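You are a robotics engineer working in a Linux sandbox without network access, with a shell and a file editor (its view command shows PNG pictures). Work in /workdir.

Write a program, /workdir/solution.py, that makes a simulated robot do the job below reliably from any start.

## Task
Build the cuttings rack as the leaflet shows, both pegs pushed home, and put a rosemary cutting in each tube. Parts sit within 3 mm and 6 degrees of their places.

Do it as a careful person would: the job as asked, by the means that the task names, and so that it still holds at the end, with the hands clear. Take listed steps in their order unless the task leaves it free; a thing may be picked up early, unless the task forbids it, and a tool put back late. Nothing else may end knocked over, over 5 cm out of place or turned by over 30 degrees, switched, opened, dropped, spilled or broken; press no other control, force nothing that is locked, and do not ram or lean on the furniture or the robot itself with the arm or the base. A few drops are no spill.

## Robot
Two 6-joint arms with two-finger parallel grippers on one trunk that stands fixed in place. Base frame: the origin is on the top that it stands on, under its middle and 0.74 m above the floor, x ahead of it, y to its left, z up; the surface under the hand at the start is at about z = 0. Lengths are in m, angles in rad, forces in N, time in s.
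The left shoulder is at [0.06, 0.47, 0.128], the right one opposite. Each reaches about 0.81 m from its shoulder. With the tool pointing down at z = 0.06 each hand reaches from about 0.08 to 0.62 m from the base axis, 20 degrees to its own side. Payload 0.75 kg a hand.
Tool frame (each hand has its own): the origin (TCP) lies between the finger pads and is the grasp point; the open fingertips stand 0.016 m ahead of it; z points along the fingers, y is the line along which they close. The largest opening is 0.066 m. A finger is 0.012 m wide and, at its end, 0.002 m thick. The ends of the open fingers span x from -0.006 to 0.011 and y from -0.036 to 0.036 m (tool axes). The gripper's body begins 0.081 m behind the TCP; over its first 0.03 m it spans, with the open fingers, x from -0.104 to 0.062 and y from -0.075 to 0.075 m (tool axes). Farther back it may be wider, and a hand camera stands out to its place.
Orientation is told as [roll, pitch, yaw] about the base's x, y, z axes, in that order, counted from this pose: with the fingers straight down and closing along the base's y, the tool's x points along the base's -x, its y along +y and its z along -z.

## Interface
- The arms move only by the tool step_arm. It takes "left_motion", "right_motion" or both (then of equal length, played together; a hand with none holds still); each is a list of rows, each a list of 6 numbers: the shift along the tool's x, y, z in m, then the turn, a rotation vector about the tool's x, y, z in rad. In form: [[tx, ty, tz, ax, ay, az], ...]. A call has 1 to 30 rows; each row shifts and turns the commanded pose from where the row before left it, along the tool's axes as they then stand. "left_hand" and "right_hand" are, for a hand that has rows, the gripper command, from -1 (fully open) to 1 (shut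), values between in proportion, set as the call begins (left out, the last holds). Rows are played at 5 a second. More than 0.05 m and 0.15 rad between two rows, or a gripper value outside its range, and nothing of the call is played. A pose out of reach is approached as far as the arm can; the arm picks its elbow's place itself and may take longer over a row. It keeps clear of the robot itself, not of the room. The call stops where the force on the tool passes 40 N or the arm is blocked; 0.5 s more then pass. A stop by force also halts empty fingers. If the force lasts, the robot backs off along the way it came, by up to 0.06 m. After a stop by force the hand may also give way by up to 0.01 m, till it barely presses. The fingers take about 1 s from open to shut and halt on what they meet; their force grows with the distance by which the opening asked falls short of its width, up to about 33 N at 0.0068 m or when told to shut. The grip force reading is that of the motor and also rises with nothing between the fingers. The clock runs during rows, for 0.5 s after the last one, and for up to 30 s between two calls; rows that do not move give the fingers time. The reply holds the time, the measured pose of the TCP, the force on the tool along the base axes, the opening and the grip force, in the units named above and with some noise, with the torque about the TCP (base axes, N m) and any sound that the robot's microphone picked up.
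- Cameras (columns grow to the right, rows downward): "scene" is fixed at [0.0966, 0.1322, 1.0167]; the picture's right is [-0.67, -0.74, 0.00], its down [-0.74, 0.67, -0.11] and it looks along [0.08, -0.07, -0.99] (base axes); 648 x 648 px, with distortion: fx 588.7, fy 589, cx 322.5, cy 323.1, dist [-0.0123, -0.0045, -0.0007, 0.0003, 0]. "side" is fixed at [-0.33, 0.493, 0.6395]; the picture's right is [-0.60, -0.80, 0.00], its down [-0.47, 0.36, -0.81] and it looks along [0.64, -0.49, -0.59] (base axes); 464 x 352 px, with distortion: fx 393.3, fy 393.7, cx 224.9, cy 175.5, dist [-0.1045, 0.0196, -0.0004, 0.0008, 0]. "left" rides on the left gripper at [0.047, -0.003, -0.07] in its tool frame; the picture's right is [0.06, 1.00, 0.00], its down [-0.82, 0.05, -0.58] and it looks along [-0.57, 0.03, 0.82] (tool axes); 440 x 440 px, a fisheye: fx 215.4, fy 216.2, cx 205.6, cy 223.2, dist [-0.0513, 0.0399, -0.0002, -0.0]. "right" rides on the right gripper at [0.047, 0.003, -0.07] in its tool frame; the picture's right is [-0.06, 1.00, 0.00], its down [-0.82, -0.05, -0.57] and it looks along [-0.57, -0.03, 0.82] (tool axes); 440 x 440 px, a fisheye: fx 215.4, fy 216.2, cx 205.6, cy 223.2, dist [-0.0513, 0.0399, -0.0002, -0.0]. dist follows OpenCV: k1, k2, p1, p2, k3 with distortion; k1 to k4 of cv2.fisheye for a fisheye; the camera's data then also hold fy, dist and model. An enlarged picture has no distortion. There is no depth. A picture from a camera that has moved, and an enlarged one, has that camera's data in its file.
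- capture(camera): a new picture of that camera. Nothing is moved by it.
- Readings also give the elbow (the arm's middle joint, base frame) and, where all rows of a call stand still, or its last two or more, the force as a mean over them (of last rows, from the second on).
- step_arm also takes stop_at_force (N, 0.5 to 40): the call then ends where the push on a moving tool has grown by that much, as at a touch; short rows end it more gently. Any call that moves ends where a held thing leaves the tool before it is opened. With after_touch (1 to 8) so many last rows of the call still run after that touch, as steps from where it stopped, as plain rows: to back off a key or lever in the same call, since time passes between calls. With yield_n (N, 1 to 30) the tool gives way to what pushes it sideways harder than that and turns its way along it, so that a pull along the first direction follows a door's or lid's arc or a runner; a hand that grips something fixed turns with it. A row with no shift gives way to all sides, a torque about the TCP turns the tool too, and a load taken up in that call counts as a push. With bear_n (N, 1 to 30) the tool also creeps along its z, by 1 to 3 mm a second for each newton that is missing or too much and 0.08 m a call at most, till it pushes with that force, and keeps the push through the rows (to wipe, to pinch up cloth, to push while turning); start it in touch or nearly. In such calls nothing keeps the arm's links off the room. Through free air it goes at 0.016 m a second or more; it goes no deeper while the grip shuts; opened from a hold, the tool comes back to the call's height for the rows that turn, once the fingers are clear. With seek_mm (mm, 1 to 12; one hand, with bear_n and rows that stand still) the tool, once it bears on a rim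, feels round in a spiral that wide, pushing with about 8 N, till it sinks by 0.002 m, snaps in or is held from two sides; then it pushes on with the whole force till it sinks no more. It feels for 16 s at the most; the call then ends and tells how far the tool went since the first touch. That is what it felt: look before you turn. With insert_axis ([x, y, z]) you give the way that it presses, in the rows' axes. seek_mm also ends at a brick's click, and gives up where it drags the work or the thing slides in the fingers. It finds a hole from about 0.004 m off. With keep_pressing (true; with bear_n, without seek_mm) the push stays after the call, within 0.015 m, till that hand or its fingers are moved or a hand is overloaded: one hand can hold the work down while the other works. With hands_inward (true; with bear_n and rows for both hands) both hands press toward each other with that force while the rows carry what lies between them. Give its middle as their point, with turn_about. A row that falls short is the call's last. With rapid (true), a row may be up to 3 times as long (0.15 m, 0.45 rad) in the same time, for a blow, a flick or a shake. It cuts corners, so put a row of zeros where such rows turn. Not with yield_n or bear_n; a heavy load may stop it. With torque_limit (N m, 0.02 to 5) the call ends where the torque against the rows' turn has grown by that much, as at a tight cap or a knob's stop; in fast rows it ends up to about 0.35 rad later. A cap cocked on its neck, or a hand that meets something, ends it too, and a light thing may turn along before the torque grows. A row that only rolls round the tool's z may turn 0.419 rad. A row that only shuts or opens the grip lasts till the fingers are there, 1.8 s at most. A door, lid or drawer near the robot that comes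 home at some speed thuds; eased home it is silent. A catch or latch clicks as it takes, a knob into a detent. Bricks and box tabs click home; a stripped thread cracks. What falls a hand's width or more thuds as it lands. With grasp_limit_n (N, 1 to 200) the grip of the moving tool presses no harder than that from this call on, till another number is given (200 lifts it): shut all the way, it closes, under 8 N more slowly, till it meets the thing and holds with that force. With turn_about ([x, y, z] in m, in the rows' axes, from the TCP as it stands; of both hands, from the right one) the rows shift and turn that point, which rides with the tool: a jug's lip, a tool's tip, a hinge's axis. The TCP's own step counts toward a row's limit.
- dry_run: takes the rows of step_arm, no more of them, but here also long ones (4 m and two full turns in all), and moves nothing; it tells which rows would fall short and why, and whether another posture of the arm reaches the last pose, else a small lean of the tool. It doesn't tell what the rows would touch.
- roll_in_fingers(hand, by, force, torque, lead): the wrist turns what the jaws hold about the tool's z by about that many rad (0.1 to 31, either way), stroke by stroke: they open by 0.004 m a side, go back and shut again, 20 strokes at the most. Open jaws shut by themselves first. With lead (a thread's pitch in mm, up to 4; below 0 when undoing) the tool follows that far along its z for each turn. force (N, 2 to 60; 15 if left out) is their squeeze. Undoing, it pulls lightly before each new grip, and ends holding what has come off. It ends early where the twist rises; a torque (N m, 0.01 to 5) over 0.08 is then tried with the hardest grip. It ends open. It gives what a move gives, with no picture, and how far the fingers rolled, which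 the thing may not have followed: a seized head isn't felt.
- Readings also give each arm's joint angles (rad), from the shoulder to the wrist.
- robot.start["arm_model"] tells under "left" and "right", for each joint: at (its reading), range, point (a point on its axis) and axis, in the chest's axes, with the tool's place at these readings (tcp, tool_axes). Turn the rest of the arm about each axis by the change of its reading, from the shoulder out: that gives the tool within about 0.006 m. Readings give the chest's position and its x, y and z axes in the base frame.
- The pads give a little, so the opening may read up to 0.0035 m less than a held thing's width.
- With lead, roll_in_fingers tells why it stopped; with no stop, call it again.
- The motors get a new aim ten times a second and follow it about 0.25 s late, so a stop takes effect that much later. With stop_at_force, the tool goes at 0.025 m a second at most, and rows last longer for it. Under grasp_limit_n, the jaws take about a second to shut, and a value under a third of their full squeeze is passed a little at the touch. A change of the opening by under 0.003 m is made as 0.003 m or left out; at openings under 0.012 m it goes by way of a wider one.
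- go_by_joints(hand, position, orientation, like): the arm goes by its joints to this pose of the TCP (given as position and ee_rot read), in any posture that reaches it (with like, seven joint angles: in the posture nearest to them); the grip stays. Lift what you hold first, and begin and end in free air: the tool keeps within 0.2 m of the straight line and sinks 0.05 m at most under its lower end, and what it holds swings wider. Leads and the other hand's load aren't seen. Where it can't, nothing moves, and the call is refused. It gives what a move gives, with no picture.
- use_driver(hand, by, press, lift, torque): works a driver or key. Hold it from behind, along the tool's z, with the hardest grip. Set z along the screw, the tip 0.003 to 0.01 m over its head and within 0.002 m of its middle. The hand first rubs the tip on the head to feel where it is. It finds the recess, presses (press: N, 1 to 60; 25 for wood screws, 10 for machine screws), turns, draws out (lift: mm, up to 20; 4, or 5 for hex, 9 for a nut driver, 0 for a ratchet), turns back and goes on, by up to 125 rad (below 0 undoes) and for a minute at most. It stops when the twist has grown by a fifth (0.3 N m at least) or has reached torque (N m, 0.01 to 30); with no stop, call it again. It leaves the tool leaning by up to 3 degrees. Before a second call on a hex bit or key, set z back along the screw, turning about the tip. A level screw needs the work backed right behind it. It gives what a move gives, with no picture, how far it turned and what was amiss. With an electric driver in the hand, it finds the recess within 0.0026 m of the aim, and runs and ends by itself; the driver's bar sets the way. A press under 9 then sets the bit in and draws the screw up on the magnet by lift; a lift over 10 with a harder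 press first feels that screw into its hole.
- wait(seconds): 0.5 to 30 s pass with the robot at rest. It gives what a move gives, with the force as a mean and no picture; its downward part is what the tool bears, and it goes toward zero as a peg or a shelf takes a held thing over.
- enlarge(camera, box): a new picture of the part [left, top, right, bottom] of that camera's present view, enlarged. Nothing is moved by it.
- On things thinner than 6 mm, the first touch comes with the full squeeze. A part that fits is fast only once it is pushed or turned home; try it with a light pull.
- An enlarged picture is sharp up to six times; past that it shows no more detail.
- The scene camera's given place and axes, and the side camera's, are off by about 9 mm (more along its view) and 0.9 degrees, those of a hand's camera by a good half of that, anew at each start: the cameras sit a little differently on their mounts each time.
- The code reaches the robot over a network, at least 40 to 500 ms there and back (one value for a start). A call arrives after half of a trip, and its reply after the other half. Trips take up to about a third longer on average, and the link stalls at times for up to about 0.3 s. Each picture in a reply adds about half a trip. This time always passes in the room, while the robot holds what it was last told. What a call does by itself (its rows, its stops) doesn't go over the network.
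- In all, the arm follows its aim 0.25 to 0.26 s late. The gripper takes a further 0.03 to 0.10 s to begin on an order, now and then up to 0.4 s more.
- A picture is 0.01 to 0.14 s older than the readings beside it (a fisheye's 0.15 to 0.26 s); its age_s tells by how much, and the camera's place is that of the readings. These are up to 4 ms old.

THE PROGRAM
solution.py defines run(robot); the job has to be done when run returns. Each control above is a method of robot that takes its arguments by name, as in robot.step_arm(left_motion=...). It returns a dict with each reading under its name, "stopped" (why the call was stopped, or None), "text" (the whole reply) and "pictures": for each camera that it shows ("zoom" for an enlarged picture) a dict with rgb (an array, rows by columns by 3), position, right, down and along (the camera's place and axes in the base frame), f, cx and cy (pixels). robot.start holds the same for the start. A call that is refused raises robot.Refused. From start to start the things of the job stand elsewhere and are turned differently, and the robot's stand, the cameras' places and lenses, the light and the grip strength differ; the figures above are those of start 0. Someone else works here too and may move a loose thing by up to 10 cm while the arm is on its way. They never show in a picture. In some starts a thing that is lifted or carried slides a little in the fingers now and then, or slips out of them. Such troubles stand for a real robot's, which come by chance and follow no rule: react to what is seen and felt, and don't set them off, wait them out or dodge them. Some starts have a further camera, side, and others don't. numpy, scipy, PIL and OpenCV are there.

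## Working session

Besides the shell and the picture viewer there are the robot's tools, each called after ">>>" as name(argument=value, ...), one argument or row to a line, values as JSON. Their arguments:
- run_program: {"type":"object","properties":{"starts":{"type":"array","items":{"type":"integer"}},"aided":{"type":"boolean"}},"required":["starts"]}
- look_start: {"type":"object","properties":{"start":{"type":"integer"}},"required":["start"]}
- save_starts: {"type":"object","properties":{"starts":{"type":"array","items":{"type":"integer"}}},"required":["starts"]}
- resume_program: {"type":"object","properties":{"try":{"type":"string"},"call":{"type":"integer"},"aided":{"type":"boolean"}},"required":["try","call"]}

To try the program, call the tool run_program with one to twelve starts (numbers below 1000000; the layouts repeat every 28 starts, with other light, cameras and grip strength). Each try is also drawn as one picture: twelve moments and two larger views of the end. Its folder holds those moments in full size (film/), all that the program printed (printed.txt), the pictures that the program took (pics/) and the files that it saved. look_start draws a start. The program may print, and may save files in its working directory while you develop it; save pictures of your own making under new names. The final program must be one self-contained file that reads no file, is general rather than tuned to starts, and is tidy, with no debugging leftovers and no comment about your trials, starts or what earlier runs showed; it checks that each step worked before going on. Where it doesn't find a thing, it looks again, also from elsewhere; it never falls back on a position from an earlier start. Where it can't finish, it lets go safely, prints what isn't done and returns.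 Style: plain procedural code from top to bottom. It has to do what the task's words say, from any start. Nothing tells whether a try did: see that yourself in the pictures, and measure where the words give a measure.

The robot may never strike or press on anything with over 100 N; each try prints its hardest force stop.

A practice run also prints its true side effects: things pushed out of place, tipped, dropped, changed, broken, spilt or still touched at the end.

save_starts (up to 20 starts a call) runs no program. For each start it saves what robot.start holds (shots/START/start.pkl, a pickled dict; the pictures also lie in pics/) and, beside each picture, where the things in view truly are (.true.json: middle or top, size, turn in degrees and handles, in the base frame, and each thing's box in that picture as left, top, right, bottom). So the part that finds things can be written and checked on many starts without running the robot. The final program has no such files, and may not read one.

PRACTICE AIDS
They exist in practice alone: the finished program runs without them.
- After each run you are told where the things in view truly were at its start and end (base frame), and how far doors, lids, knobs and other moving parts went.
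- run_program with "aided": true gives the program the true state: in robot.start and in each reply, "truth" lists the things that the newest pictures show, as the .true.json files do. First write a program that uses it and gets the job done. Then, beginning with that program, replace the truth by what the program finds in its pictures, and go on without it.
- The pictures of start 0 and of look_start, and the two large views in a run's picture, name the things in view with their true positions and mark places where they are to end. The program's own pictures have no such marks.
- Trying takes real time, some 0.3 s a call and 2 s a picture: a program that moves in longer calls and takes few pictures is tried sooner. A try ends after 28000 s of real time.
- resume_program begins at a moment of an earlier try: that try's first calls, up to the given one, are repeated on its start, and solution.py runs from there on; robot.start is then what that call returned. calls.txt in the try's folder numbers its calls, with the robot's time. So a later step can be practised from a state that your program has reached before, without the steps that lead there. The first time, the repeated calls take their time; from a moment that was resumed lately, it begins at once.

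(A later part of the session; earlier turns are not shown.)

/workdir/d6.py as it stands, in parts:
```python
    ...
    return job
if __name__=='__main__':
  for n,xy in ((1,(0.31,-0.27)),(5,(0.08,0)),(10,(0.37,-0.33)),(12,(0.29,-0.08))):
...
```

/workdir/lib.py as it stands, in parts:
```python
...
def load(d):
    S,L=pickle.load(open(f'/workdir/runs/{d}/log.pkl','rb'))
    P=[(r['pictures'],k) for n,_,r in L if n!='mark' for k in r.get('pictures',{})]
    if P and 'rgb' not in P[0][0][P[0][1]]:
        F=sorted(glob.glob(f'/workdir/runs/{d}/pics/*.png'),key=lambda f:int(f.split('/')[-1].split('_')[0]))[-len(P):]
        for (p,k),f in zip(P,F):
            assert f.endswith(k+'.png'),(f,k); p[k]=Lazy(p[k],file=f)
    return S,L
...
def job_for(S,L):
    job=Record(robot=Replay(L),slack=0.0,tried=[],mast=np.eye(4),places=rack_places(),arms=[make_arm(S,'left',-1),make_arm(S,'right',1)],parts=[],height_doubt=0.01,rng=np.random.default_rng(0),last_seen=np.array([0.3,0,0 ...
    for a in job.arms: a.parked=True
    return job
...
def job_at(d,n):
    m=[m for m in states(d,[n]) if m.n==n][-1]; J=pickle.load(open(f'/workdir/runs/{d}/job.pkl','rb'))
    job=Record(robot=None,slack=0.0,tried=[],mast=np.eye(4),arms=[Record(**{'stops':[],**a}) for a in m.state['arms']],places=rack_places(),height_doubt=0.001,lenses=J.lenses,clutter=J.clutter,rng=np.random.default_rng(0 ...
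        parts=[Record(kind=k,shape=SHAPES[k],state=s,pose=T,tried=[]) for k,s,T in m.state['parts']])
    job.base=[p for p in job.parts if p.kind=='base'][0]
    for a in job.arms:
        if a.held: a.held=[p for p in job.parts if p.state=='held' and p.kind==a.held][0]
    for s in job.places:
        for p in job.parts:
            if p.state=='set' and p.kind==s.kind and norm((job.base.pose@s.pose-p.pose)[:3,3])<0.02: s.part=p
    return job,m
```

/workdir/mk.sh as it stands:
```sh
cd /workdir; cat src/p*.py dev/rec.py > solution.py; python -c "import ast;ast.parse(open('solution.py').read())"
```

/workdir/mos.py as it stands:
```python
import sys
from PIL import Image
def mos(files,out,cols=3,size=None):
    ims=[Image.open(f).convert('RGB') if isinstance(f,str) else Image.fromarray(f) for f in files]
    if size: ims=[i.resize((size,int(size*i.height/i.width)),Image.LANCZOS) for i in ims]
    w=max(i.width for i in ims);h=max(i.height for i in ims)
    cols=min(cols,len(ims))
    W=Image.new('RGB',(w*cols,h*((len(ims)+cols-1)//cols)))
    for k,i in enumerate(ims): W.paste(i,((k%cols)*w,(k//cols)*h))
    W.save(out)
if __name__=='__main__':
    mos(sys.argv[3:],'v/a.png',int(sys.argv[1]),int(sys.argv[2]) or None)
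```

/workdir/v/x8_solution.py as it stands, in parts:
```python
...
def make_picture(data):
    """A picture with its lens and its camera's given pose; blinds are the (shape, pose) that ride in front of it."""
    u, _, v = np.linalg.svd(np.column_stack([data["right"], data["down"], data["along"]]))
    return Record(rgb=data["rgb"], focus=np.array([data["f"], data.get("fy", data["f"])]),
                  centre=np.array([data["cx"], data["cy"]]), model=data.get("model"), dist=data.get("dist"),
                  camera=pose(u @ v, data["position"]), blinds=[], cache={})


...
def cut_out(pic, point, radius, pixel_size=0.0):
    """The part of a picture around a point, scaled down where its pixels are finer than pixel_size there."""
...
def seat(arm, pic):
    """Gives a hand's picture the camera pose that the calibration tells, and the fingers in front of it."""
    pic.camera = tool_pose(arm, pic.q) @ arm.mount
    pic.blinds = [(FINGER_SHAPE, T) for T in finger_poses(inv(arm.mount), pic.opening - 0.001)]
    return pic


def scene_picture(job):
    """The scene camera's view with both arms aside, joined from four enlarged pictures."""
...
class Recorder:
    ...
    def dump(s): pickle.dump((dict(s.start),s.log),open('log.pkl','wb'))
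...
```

```bash
cd /workdir; sh mk.sh; cat > h1.py <<'E'
from lib import *
import os
def dataset():
    if os.path.exists('drops.pkl'): return pickle.load(open('drops.pkl','rb'))
    out=[]
    for d in sorted(x for x in os.listdir('runs') if x.startswith('026')):
        S,L=load(d); J=pickle.load(open(f'runs/{d}/job.pkl','rb'))
        def scene(i):
            j=job_for(S,[e for e in L[i:] if e[0]=='enlarge'][:4]); j.lenses['scene'].camera=J.lenses['scene'].camera; return scene_picture(j)
        prev=scene(0); first=prev
        for i,(name,k,r) in enumerate(L):
            if name=='mark' and k[1]=='drop':
                pics=[]; last=None
                for n2,k2,r2 in L[i+1:]:
                    if n2=='capture': last=(k2['camera'],list(r2['pictures'].values())[0])
                    if n2=='mark':
                        if k2[1]!='view': break
                        if last:
                            a=Record(**r2['arms'][last[0]=='right']); p=make_picture(last[1]); p.q,p.opening=a.q,a.opening; pics.append(seat(a,p)); last=None
                sc=scene(i); out.append(Record(d=d,kind=k[2],at=k[3],truth=k[4],state=r,scene=sc,prev=prev,first=first,pics=pics,mast=J.mast,clutter=J.clutter)); prev=sc
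    pickle.dump(out,open('drops.pkl','wb')); return out
if __name__=='__main__':
    D=dataset(); ims=[]
    for k,s in enumerate(D):
        t=s.truth; print(k,s.d[9:],s.kind,(s.at[:3,3]*1000).round(),t and (t['centre'],t['tilt'],t['foot_top_z']),len(s.pics))
        if t and s.pics:
            im=cv2.resize(cut_out(s.pics[0],np.array(t['centre']),0.075).rgb,(160,160),interpolation=cv2.INTER_CUBIC); cv2.putText(im,str(k),(2,16),0,0.6,(255,255,0),2); ims.append(im)
    mos(ims,'v/a.png',10)
E
python h1.py | sed 's/  */ /g'
```

```text
0 38 upright [ 271. -106. 52.] ([0.175, -0.099, 0.021], 105, [-0.001, 0.044]) 3
1 38 peg [253. 230. 90.] ([0.232, 0.172, 0.04], 90, [0.0, 0.08]) 3
2 38 cutting [ 145. -168. 52.] ([0.169, -0.154, 0.016], 105, [-0.016, 0.048]) 3
3 38 tube [269. -56. 116.] ([0.267, -0.073, 0.071], 0, [0.008, 0.133]) 3
4 38 upright [332. 182. 68.] ([0.336, 0.186, 0.051], 34, [-0.001, 0.102]) 3
5 38 tube [286. 96. 120.] ([0.287, 0.082, 0.071], 0, [0.008, 0.133]) 3
6 38 cutting [ 84. -238. 55.] ([0.039, -0.218, 0.014], 90, [-0.003, 0.031]) 3
7 38 tube [294. 74. 123.] ([0.352, 0.028, 0.013], 90, [-0.001, 0.026]) 3
8 38 tube [287. 186. 85.] ([0.243, 0.171, 0.026], 76, [-0.006, 0.058]) 3
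9 38 peg [ 270. -224. 101.] ([0.26, -0.204, 0.06], 0, [0.05, 0.07]) 3
10 38 rail [413. 29. 34.] ([0.412, 0.008, 0.008], 0, [0.0, 0.016]) 3
11 45 tube [415. 248. 170.] ([0.425, 0.25, 0.079], 0, [0.016, 0.141]) 3
12 45 cutting [167. -44. 76.] ([0.265, -0.044, 0.014], 90, [-0.006, 0.034]) 3
13 45 tube [336. 375. 80.] ([0.226, 0.375, 0.067], 0, [0.004, 0.129]) 3
14 45 cutting [ 42. -192. 53.] ([0.017, -0.159, 0.014], 90, [-0.006, 0.034]) 3
15 45 upright [316. -20. 47.] ([0.437, -0.071, 0.023], 90, [0.0, 0.046]) 3
16 45 peg [259. 313. 89.] ([0.291, 0.248, 0.039], 161, [0.016, 0.061]) 3
17 45 upright [278. 237. 53.] ([0.216, 0.264, 0.023], 90, [0.0, 0.046]) 3
18 45 tube [268. 182. 120.] ([0.28, 0.184, 0.071], 0, [0.008, 0.133]) 3
19 45 tube [294. 83. 120.] ([0.301, 0.082, 0.071], 0, [0.008, 0.133]) 3
20 45 peg [ 217. -115. 100.] ([0.249, -0.115, 0.06], 0, [0.05, 0.07]) 3
21 45 rail [400. 111. 45.] ([0.411, 0.111, 0.008], 0, [0.0, 0.016]) 3
22 47 peg [ 263. -119. 101.] ([0.319, -0.095, 0.06], 180, [0.05, 0.07]) 3
23 47 cutting [150. 176. 53.] ([0.191, 0.167, 0.014], 90, [-0.003, 0.031]) 3
24 47 tube [410. 378. 79.] ([0.226, 0.375, 0.067], 0, [0.004, 0.129]) 3
25 47 upright [360. 288. 87.] ([0.352, 0.164, 0.018], 80, [-0.001, 0.037]) 3
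26 47 cutting [ 126. -191. 79.] ([0.12, -0.297, 0.014], 90, [-0.003, 0.031]) 3
27 47 tube [350. 368. 84.] ([0.333, 0.449, 0.035], 111, [-0.004, 0.074]) 3
28 47 upright [ 377. -111. 109.] ([0.444, -0.143, 0.057], 97, [0.041, 0.073]) 3
29 47 tube [275. -2. 122.] ([0.189, 0.02, 0.028], 105, [-0.004, 0.06]) 3
30 47 tube [296. 137. 139.] ([0.292, 0.135, 0.087], 0, [0.024, 0.149]) 3
31 47 rail [401. 103. 37.] ([0.401, 0.098, 0.008], 0, [0.0, 0.016]) 3
32 50 tube [397. 474. 91.] ([0.493, 0.472, 0.033], 110, [-0.003, 0.068]) 3
33 50 tube [144. 217. 119.] ([0.145, 0.217, 0.071], 0, [0.008, 0.133]) 3
34 50 tube [285. 475. 80.] ([0.286, 0.476, 0.067], 0, [0.004, 0.129]) 3
35 50 peg [238. -20. 102.] ([0.241, 0.081, 0.01], 180, [0.0, 0.02]) 3
36 50 cutting [571. -89. 54.] ([0.591, -0.08, 0.014], 90, [-0.006, 0.034]) 3
37 50 tube [249. 472. 136.] ([0.13, 0.361, 0.013], 90, [-0.005, 0.031]) 3
38 50 peg [243. 420. 90.] ([0.298, 0.314, 0.01], 0, [0.0, 0.02]) 3
39 51 upright [165. 114. 51.] ([0.184, 0.047, 0.008], 90, [0.0, 0.016]) 3
40 51 tube [247. 263. 112.] ([0.234, 0.258, 0.087], 0, [0.024, 0.149]) 3
41 51 tube [151. 182. 121.] ([0.139, 0.175, 0.071], 0, [0.008, 0.133]) 3
42 51 tube [298. 481. 82.] ([0.226, 0.475, 0.067], 0, [0.004, 0.129]) 3
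43 51 cutting [125. 135. 197.] ([0.181, 0.104, 0.017], 107, [-0.012, 0.045]) 3
44 51 cutting [179. 128. 177.] ([0.136, 0.142, 0.038], 90, [0.021, 0.055]) 3
45 51 upright [384. 5. 104.] ([0.293, -0.033, 0.058], 90, [0.05, 0.066]) 3
46 51 tube [236. 482. 80.] ([0.225, 0.475, 0.067], 0, [0.004, 0.129]) 3
47 51 rail [363. 208. 44.] ([0.336, 0.201, 0.008], 0, [0.0, 0.016]) 3
48 55 peg [165. 223. 104.] ([0.19, 0.268, 0.01], 0, [0.0, 0.02]) 3
49 55 upright [ 368. -108. 103.] ([0.35, -0.193, 0.058], 90, [0.05, 0.066]) 3
50 55 cutting [191. 120. 130.] ([0.145, 0.097, 0.014], 90, [-0.006, 0.034]) 3
51 55 upright [250. 223. 45.] ([0.252, 0.223, 0.08], 0, [0.024, 0.137]) 3
52 55 tube [253. 21. 120.] ([0.268, 0.033, 0.07], 19, [0.007, 0.134]) 3
53 55 peg [ 269. -139. 99.] ([0.278, -0.1, 0.06], 0, [0.05, 0.07]) 3
54 55 cutting [ 185. -287. 53.] ([0.208, -0.242, 0.014], 90, [-0.006, 0.034]) 3
55 55 tube [339. 377. 79.] ([0.342, 0.319, 0.052], 90, [0.037, 0.068]) 3
56 55 tube [255. 183. 118.] ([0.181, 0.199, 0.035], 112, [-0.003, 0.073]) 3
57 55 tube [253. 72. 118.] ([0.256, 0.074, 0.071], 0, [0.008, 0.133]) 3
58 55 rail [252. 98. 143.] ([0.255, 0.117, 0.117], 35, [0.024, 0.211]) 3
```

View /workdir/v/a.png

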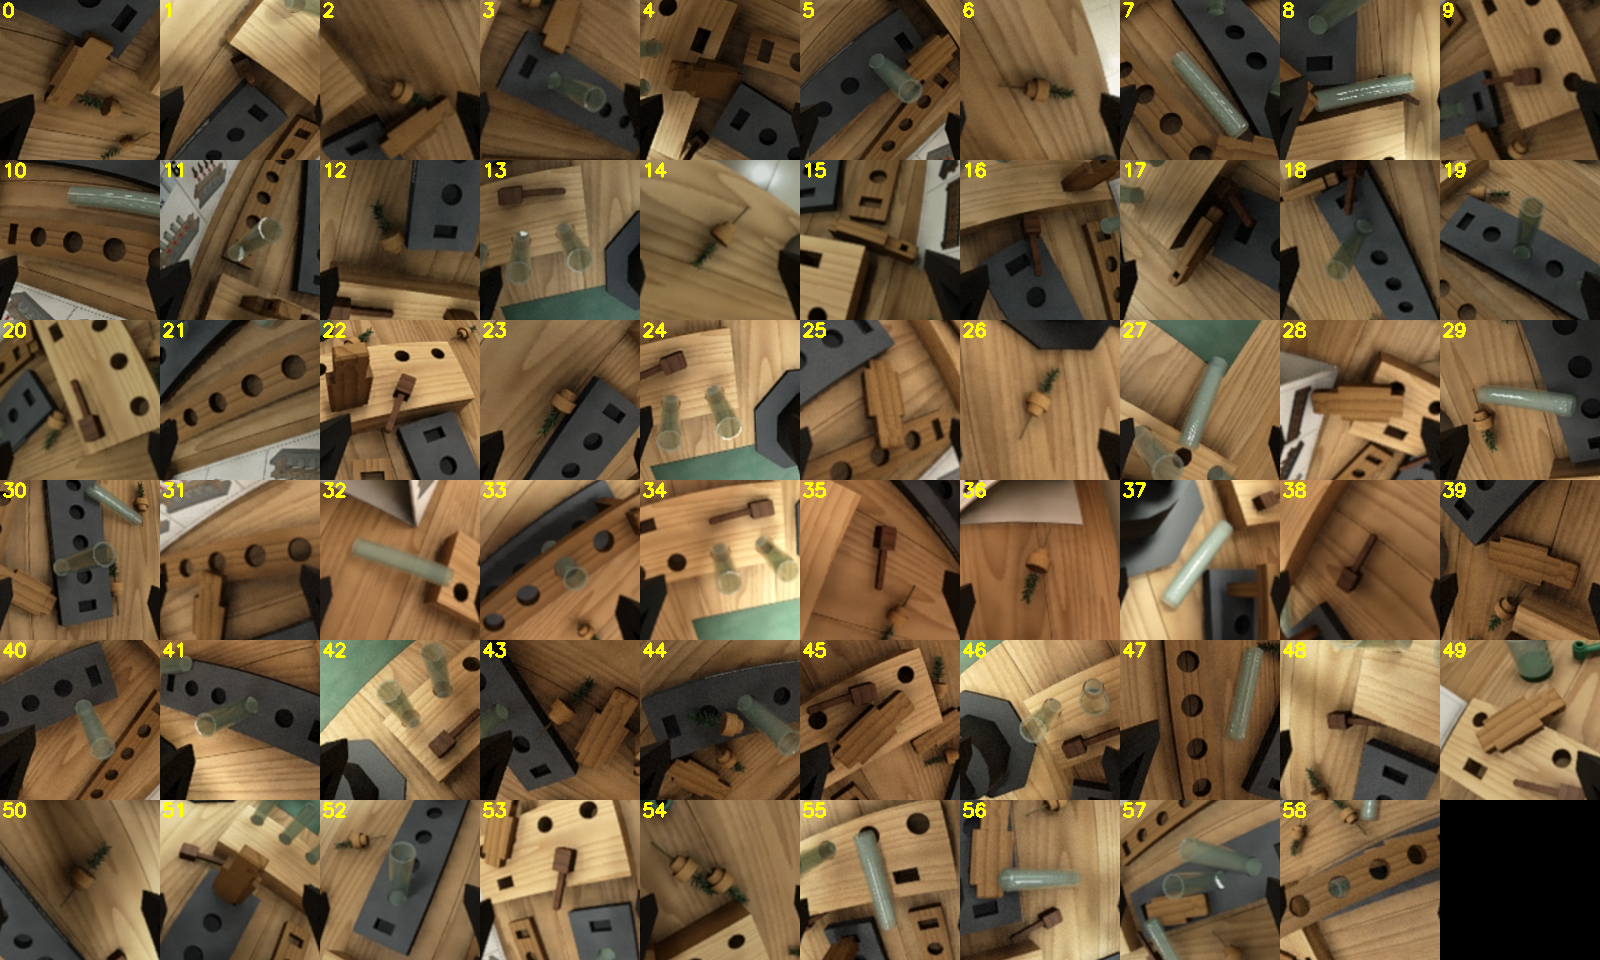

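```bash
cd /workdir; cat > h2.py <<'E'
from h1 import *
D=dataset()
def changes(pic,before):
    ratio=np.log(cv2.GaussianBlur(pic.rgb.astype(np.float32),(0,0),1.5)+8)-np.log(cv2.GaussianBlur(before.rgb.astype(np.float32),(0,0),1.5)+8)
    return np.abs(ratio-np.median(ratio,(0,1))).max(2)
ims=[]
for k in (0,4,8,13,17,27,45,52):
    s=D[k]; c=changes(s.scene,s.prev); im=np.clip(c/0.3*255,0,255).astype(np.uint8); print(k,np.percentile(c,[50,90,97]))
    im=cv2.cvtColor(cv2.resize(im,(400,400),interpolation=cv2.INTER_AREA),cv2.COLOR_GRAY2RGB); ims.append(im)
mos(ims,'v/a.png',4)
E
python h2.py
```

```text
0 [0.021 0.062 0.116]
4 [0.017 0.052 0.096]
8 [0.017 0.052 0.094]
13 [0.009 0.024 0.04 ]
17 [0.01  0.027 0.057]
27 [0.007 0.02  0.042]
45 [0.007 0.027 0.105]
52 [0.01  0.029 0.055]
```

View /workdir/v/a.png

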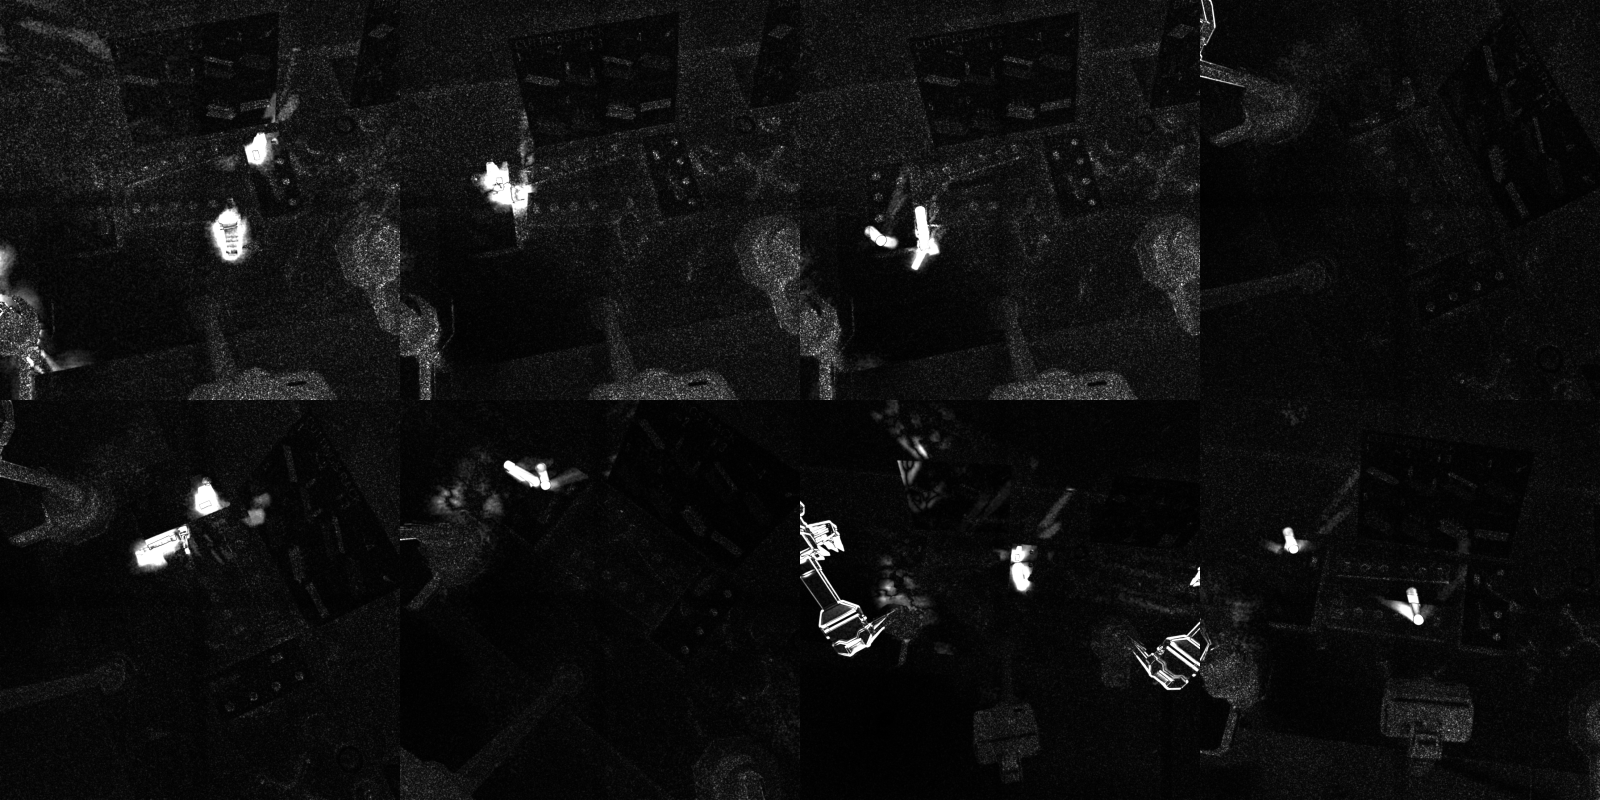

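```bash
cd /workdir; ls; wc -l src/*.py; cat mk.sh; cat dev/rec.py; ls dev
```

```text
a1.py
a2.py
a3.py
a4.py
a5.py
a6.py
a7.py
b1.py
b10.py
b11.py
b12.py
b2.py
b3.py
b4.py
b5.py
b6.py
b7.py
b8.py
b9.py
c1.py
c10.py
c11.py
c12.py
c13.py
c2.py
c3.py
c4.py
c5.py
c6.py
c7.py
c8.py
c9.py
cal13.pkl
cmp.py
d1.py
d2.py
d3.py
d4.py
d5.py
d6.py
d7.py
d8.py
dev
dims.py
drops.pkl
e1.py
e10.py
e2.py
e3.py
e4.py
e5.py
e6.py
e7.py
e8.py
e9.py
ed.py
f1.py
f2.py
fing.pkl
fr.pkl
fr2.py
g1.py
g2.py
g3.py
g4.py
g5.py
g6.py
g7.py
g8.py
h1.py
h2.py
lib.py
mk.sh
mkres.py
mos.py
pg.py
pics
q1.py
q2.py
q3.py
q4.py
q5.py
runs
salv.py
shots
show.py
solution.py
src
src_bak1
src_bak2
src_bak3
src_bak4
src_bak5
start0
tr.py
v
w13.pkl
  153 src/p1_geometry.py
  147 src/p2_shapes.py
  197 src/p3_pictures.py
  180 src/p4_motion.py
   46 src/p5_looking.py
  243 src/p6_finding.py
  131 src/p7_calibrating.py
  202 src/p8_planning.py
  337 src/p9_handling.py
  171 src/pz_main.py
 1807 total
cd /workdir; cat src/p*.py dev/rec.py > solution.py; python -c "import ast;ast.parse(open('solution.py').read())"


# ---- development recorder (not part of the final program)
import pickle, time, traceback, copy
np.set_printoptions(precision=2, suppress=True, linewidth=200)
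class Recorder:
    def __init__(s, robot): s.r=robot; s.start=robot.start; s.Refused=robot.Refused; s.log=[]; s.time=0; s.job=None; s.n=0; s.last=robot.start
    def __getattr__(s, name):
        def call(**kw):
            r=getattr(s.r,name)(**kw); d=dict(r); d['pictures']={k:{a:b for a,b in v.items() if a!='rgb'} for k,v in (r.get('pictures') or {}).items()}; s.log.append((name,kw,d)); s.n+=1
            if 'left_position' in r: s.time=r['time']; s.last=r
            return r
        return call
    def dump(s): pickle.dump((dict(s.start),s.log),open('log.pkl','wb'))
REC=[]; LINES=[]
def fmt(v):
    if isinstance(v,(float,np.floating)): return '%.2f'%v
    if isinstance(v,np.ndarray) and v.shape==(4,4): return str(v[:3,3]*1000)
    return str(v)
def DEBUG(*a):
    a=tuple(str(x) if isinstance(x,Exception) else x for x in a)
    r=REC[0]; LINES.append('%d t%.0f '%(r.n,r.time)+' '.join(map(fmt,a)))
    if a[0] in('look','grip','rack','seat','plan','setback','findrack','press'):
        j=r.job; r.log.append(('mark',a,copy.deepcopy(dict(parts=[(p.kind,p.state,p.pose) for p in j.parts],arms=[{k:(v.kind if k=='held' and v else v) for k,v in vars(m).items()} for m in j.arms]))))
def run(robot):
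    robot=Recorder(robot); REC.append(robot); t0=time.time()
    try: build(robot)
    except Exception: LINES.append(traceback.format_exc()); print(traceback.format_exc()[-300:])
    try: robot.capture(camera='scene')
    except Exception: pass
    open('debug.txt','w').write('\n'.join(LINES)+'\n'); robot.dump(); print('t',robot.time,round(time.time()-t0))
    j=robot.job; j.robot=None; pickle.dump(j,open('job.pkl','wb'))
cam.py
dbg.py
e2.py
e3.py
e4.py
e5.py
e6.py
e7.py
fit.py
kin.py
rec.py
shape.py
x.py
x1.py
x2.py
x3.py
x4.py
x5.py
x6.py
x7.py
x8.py
```

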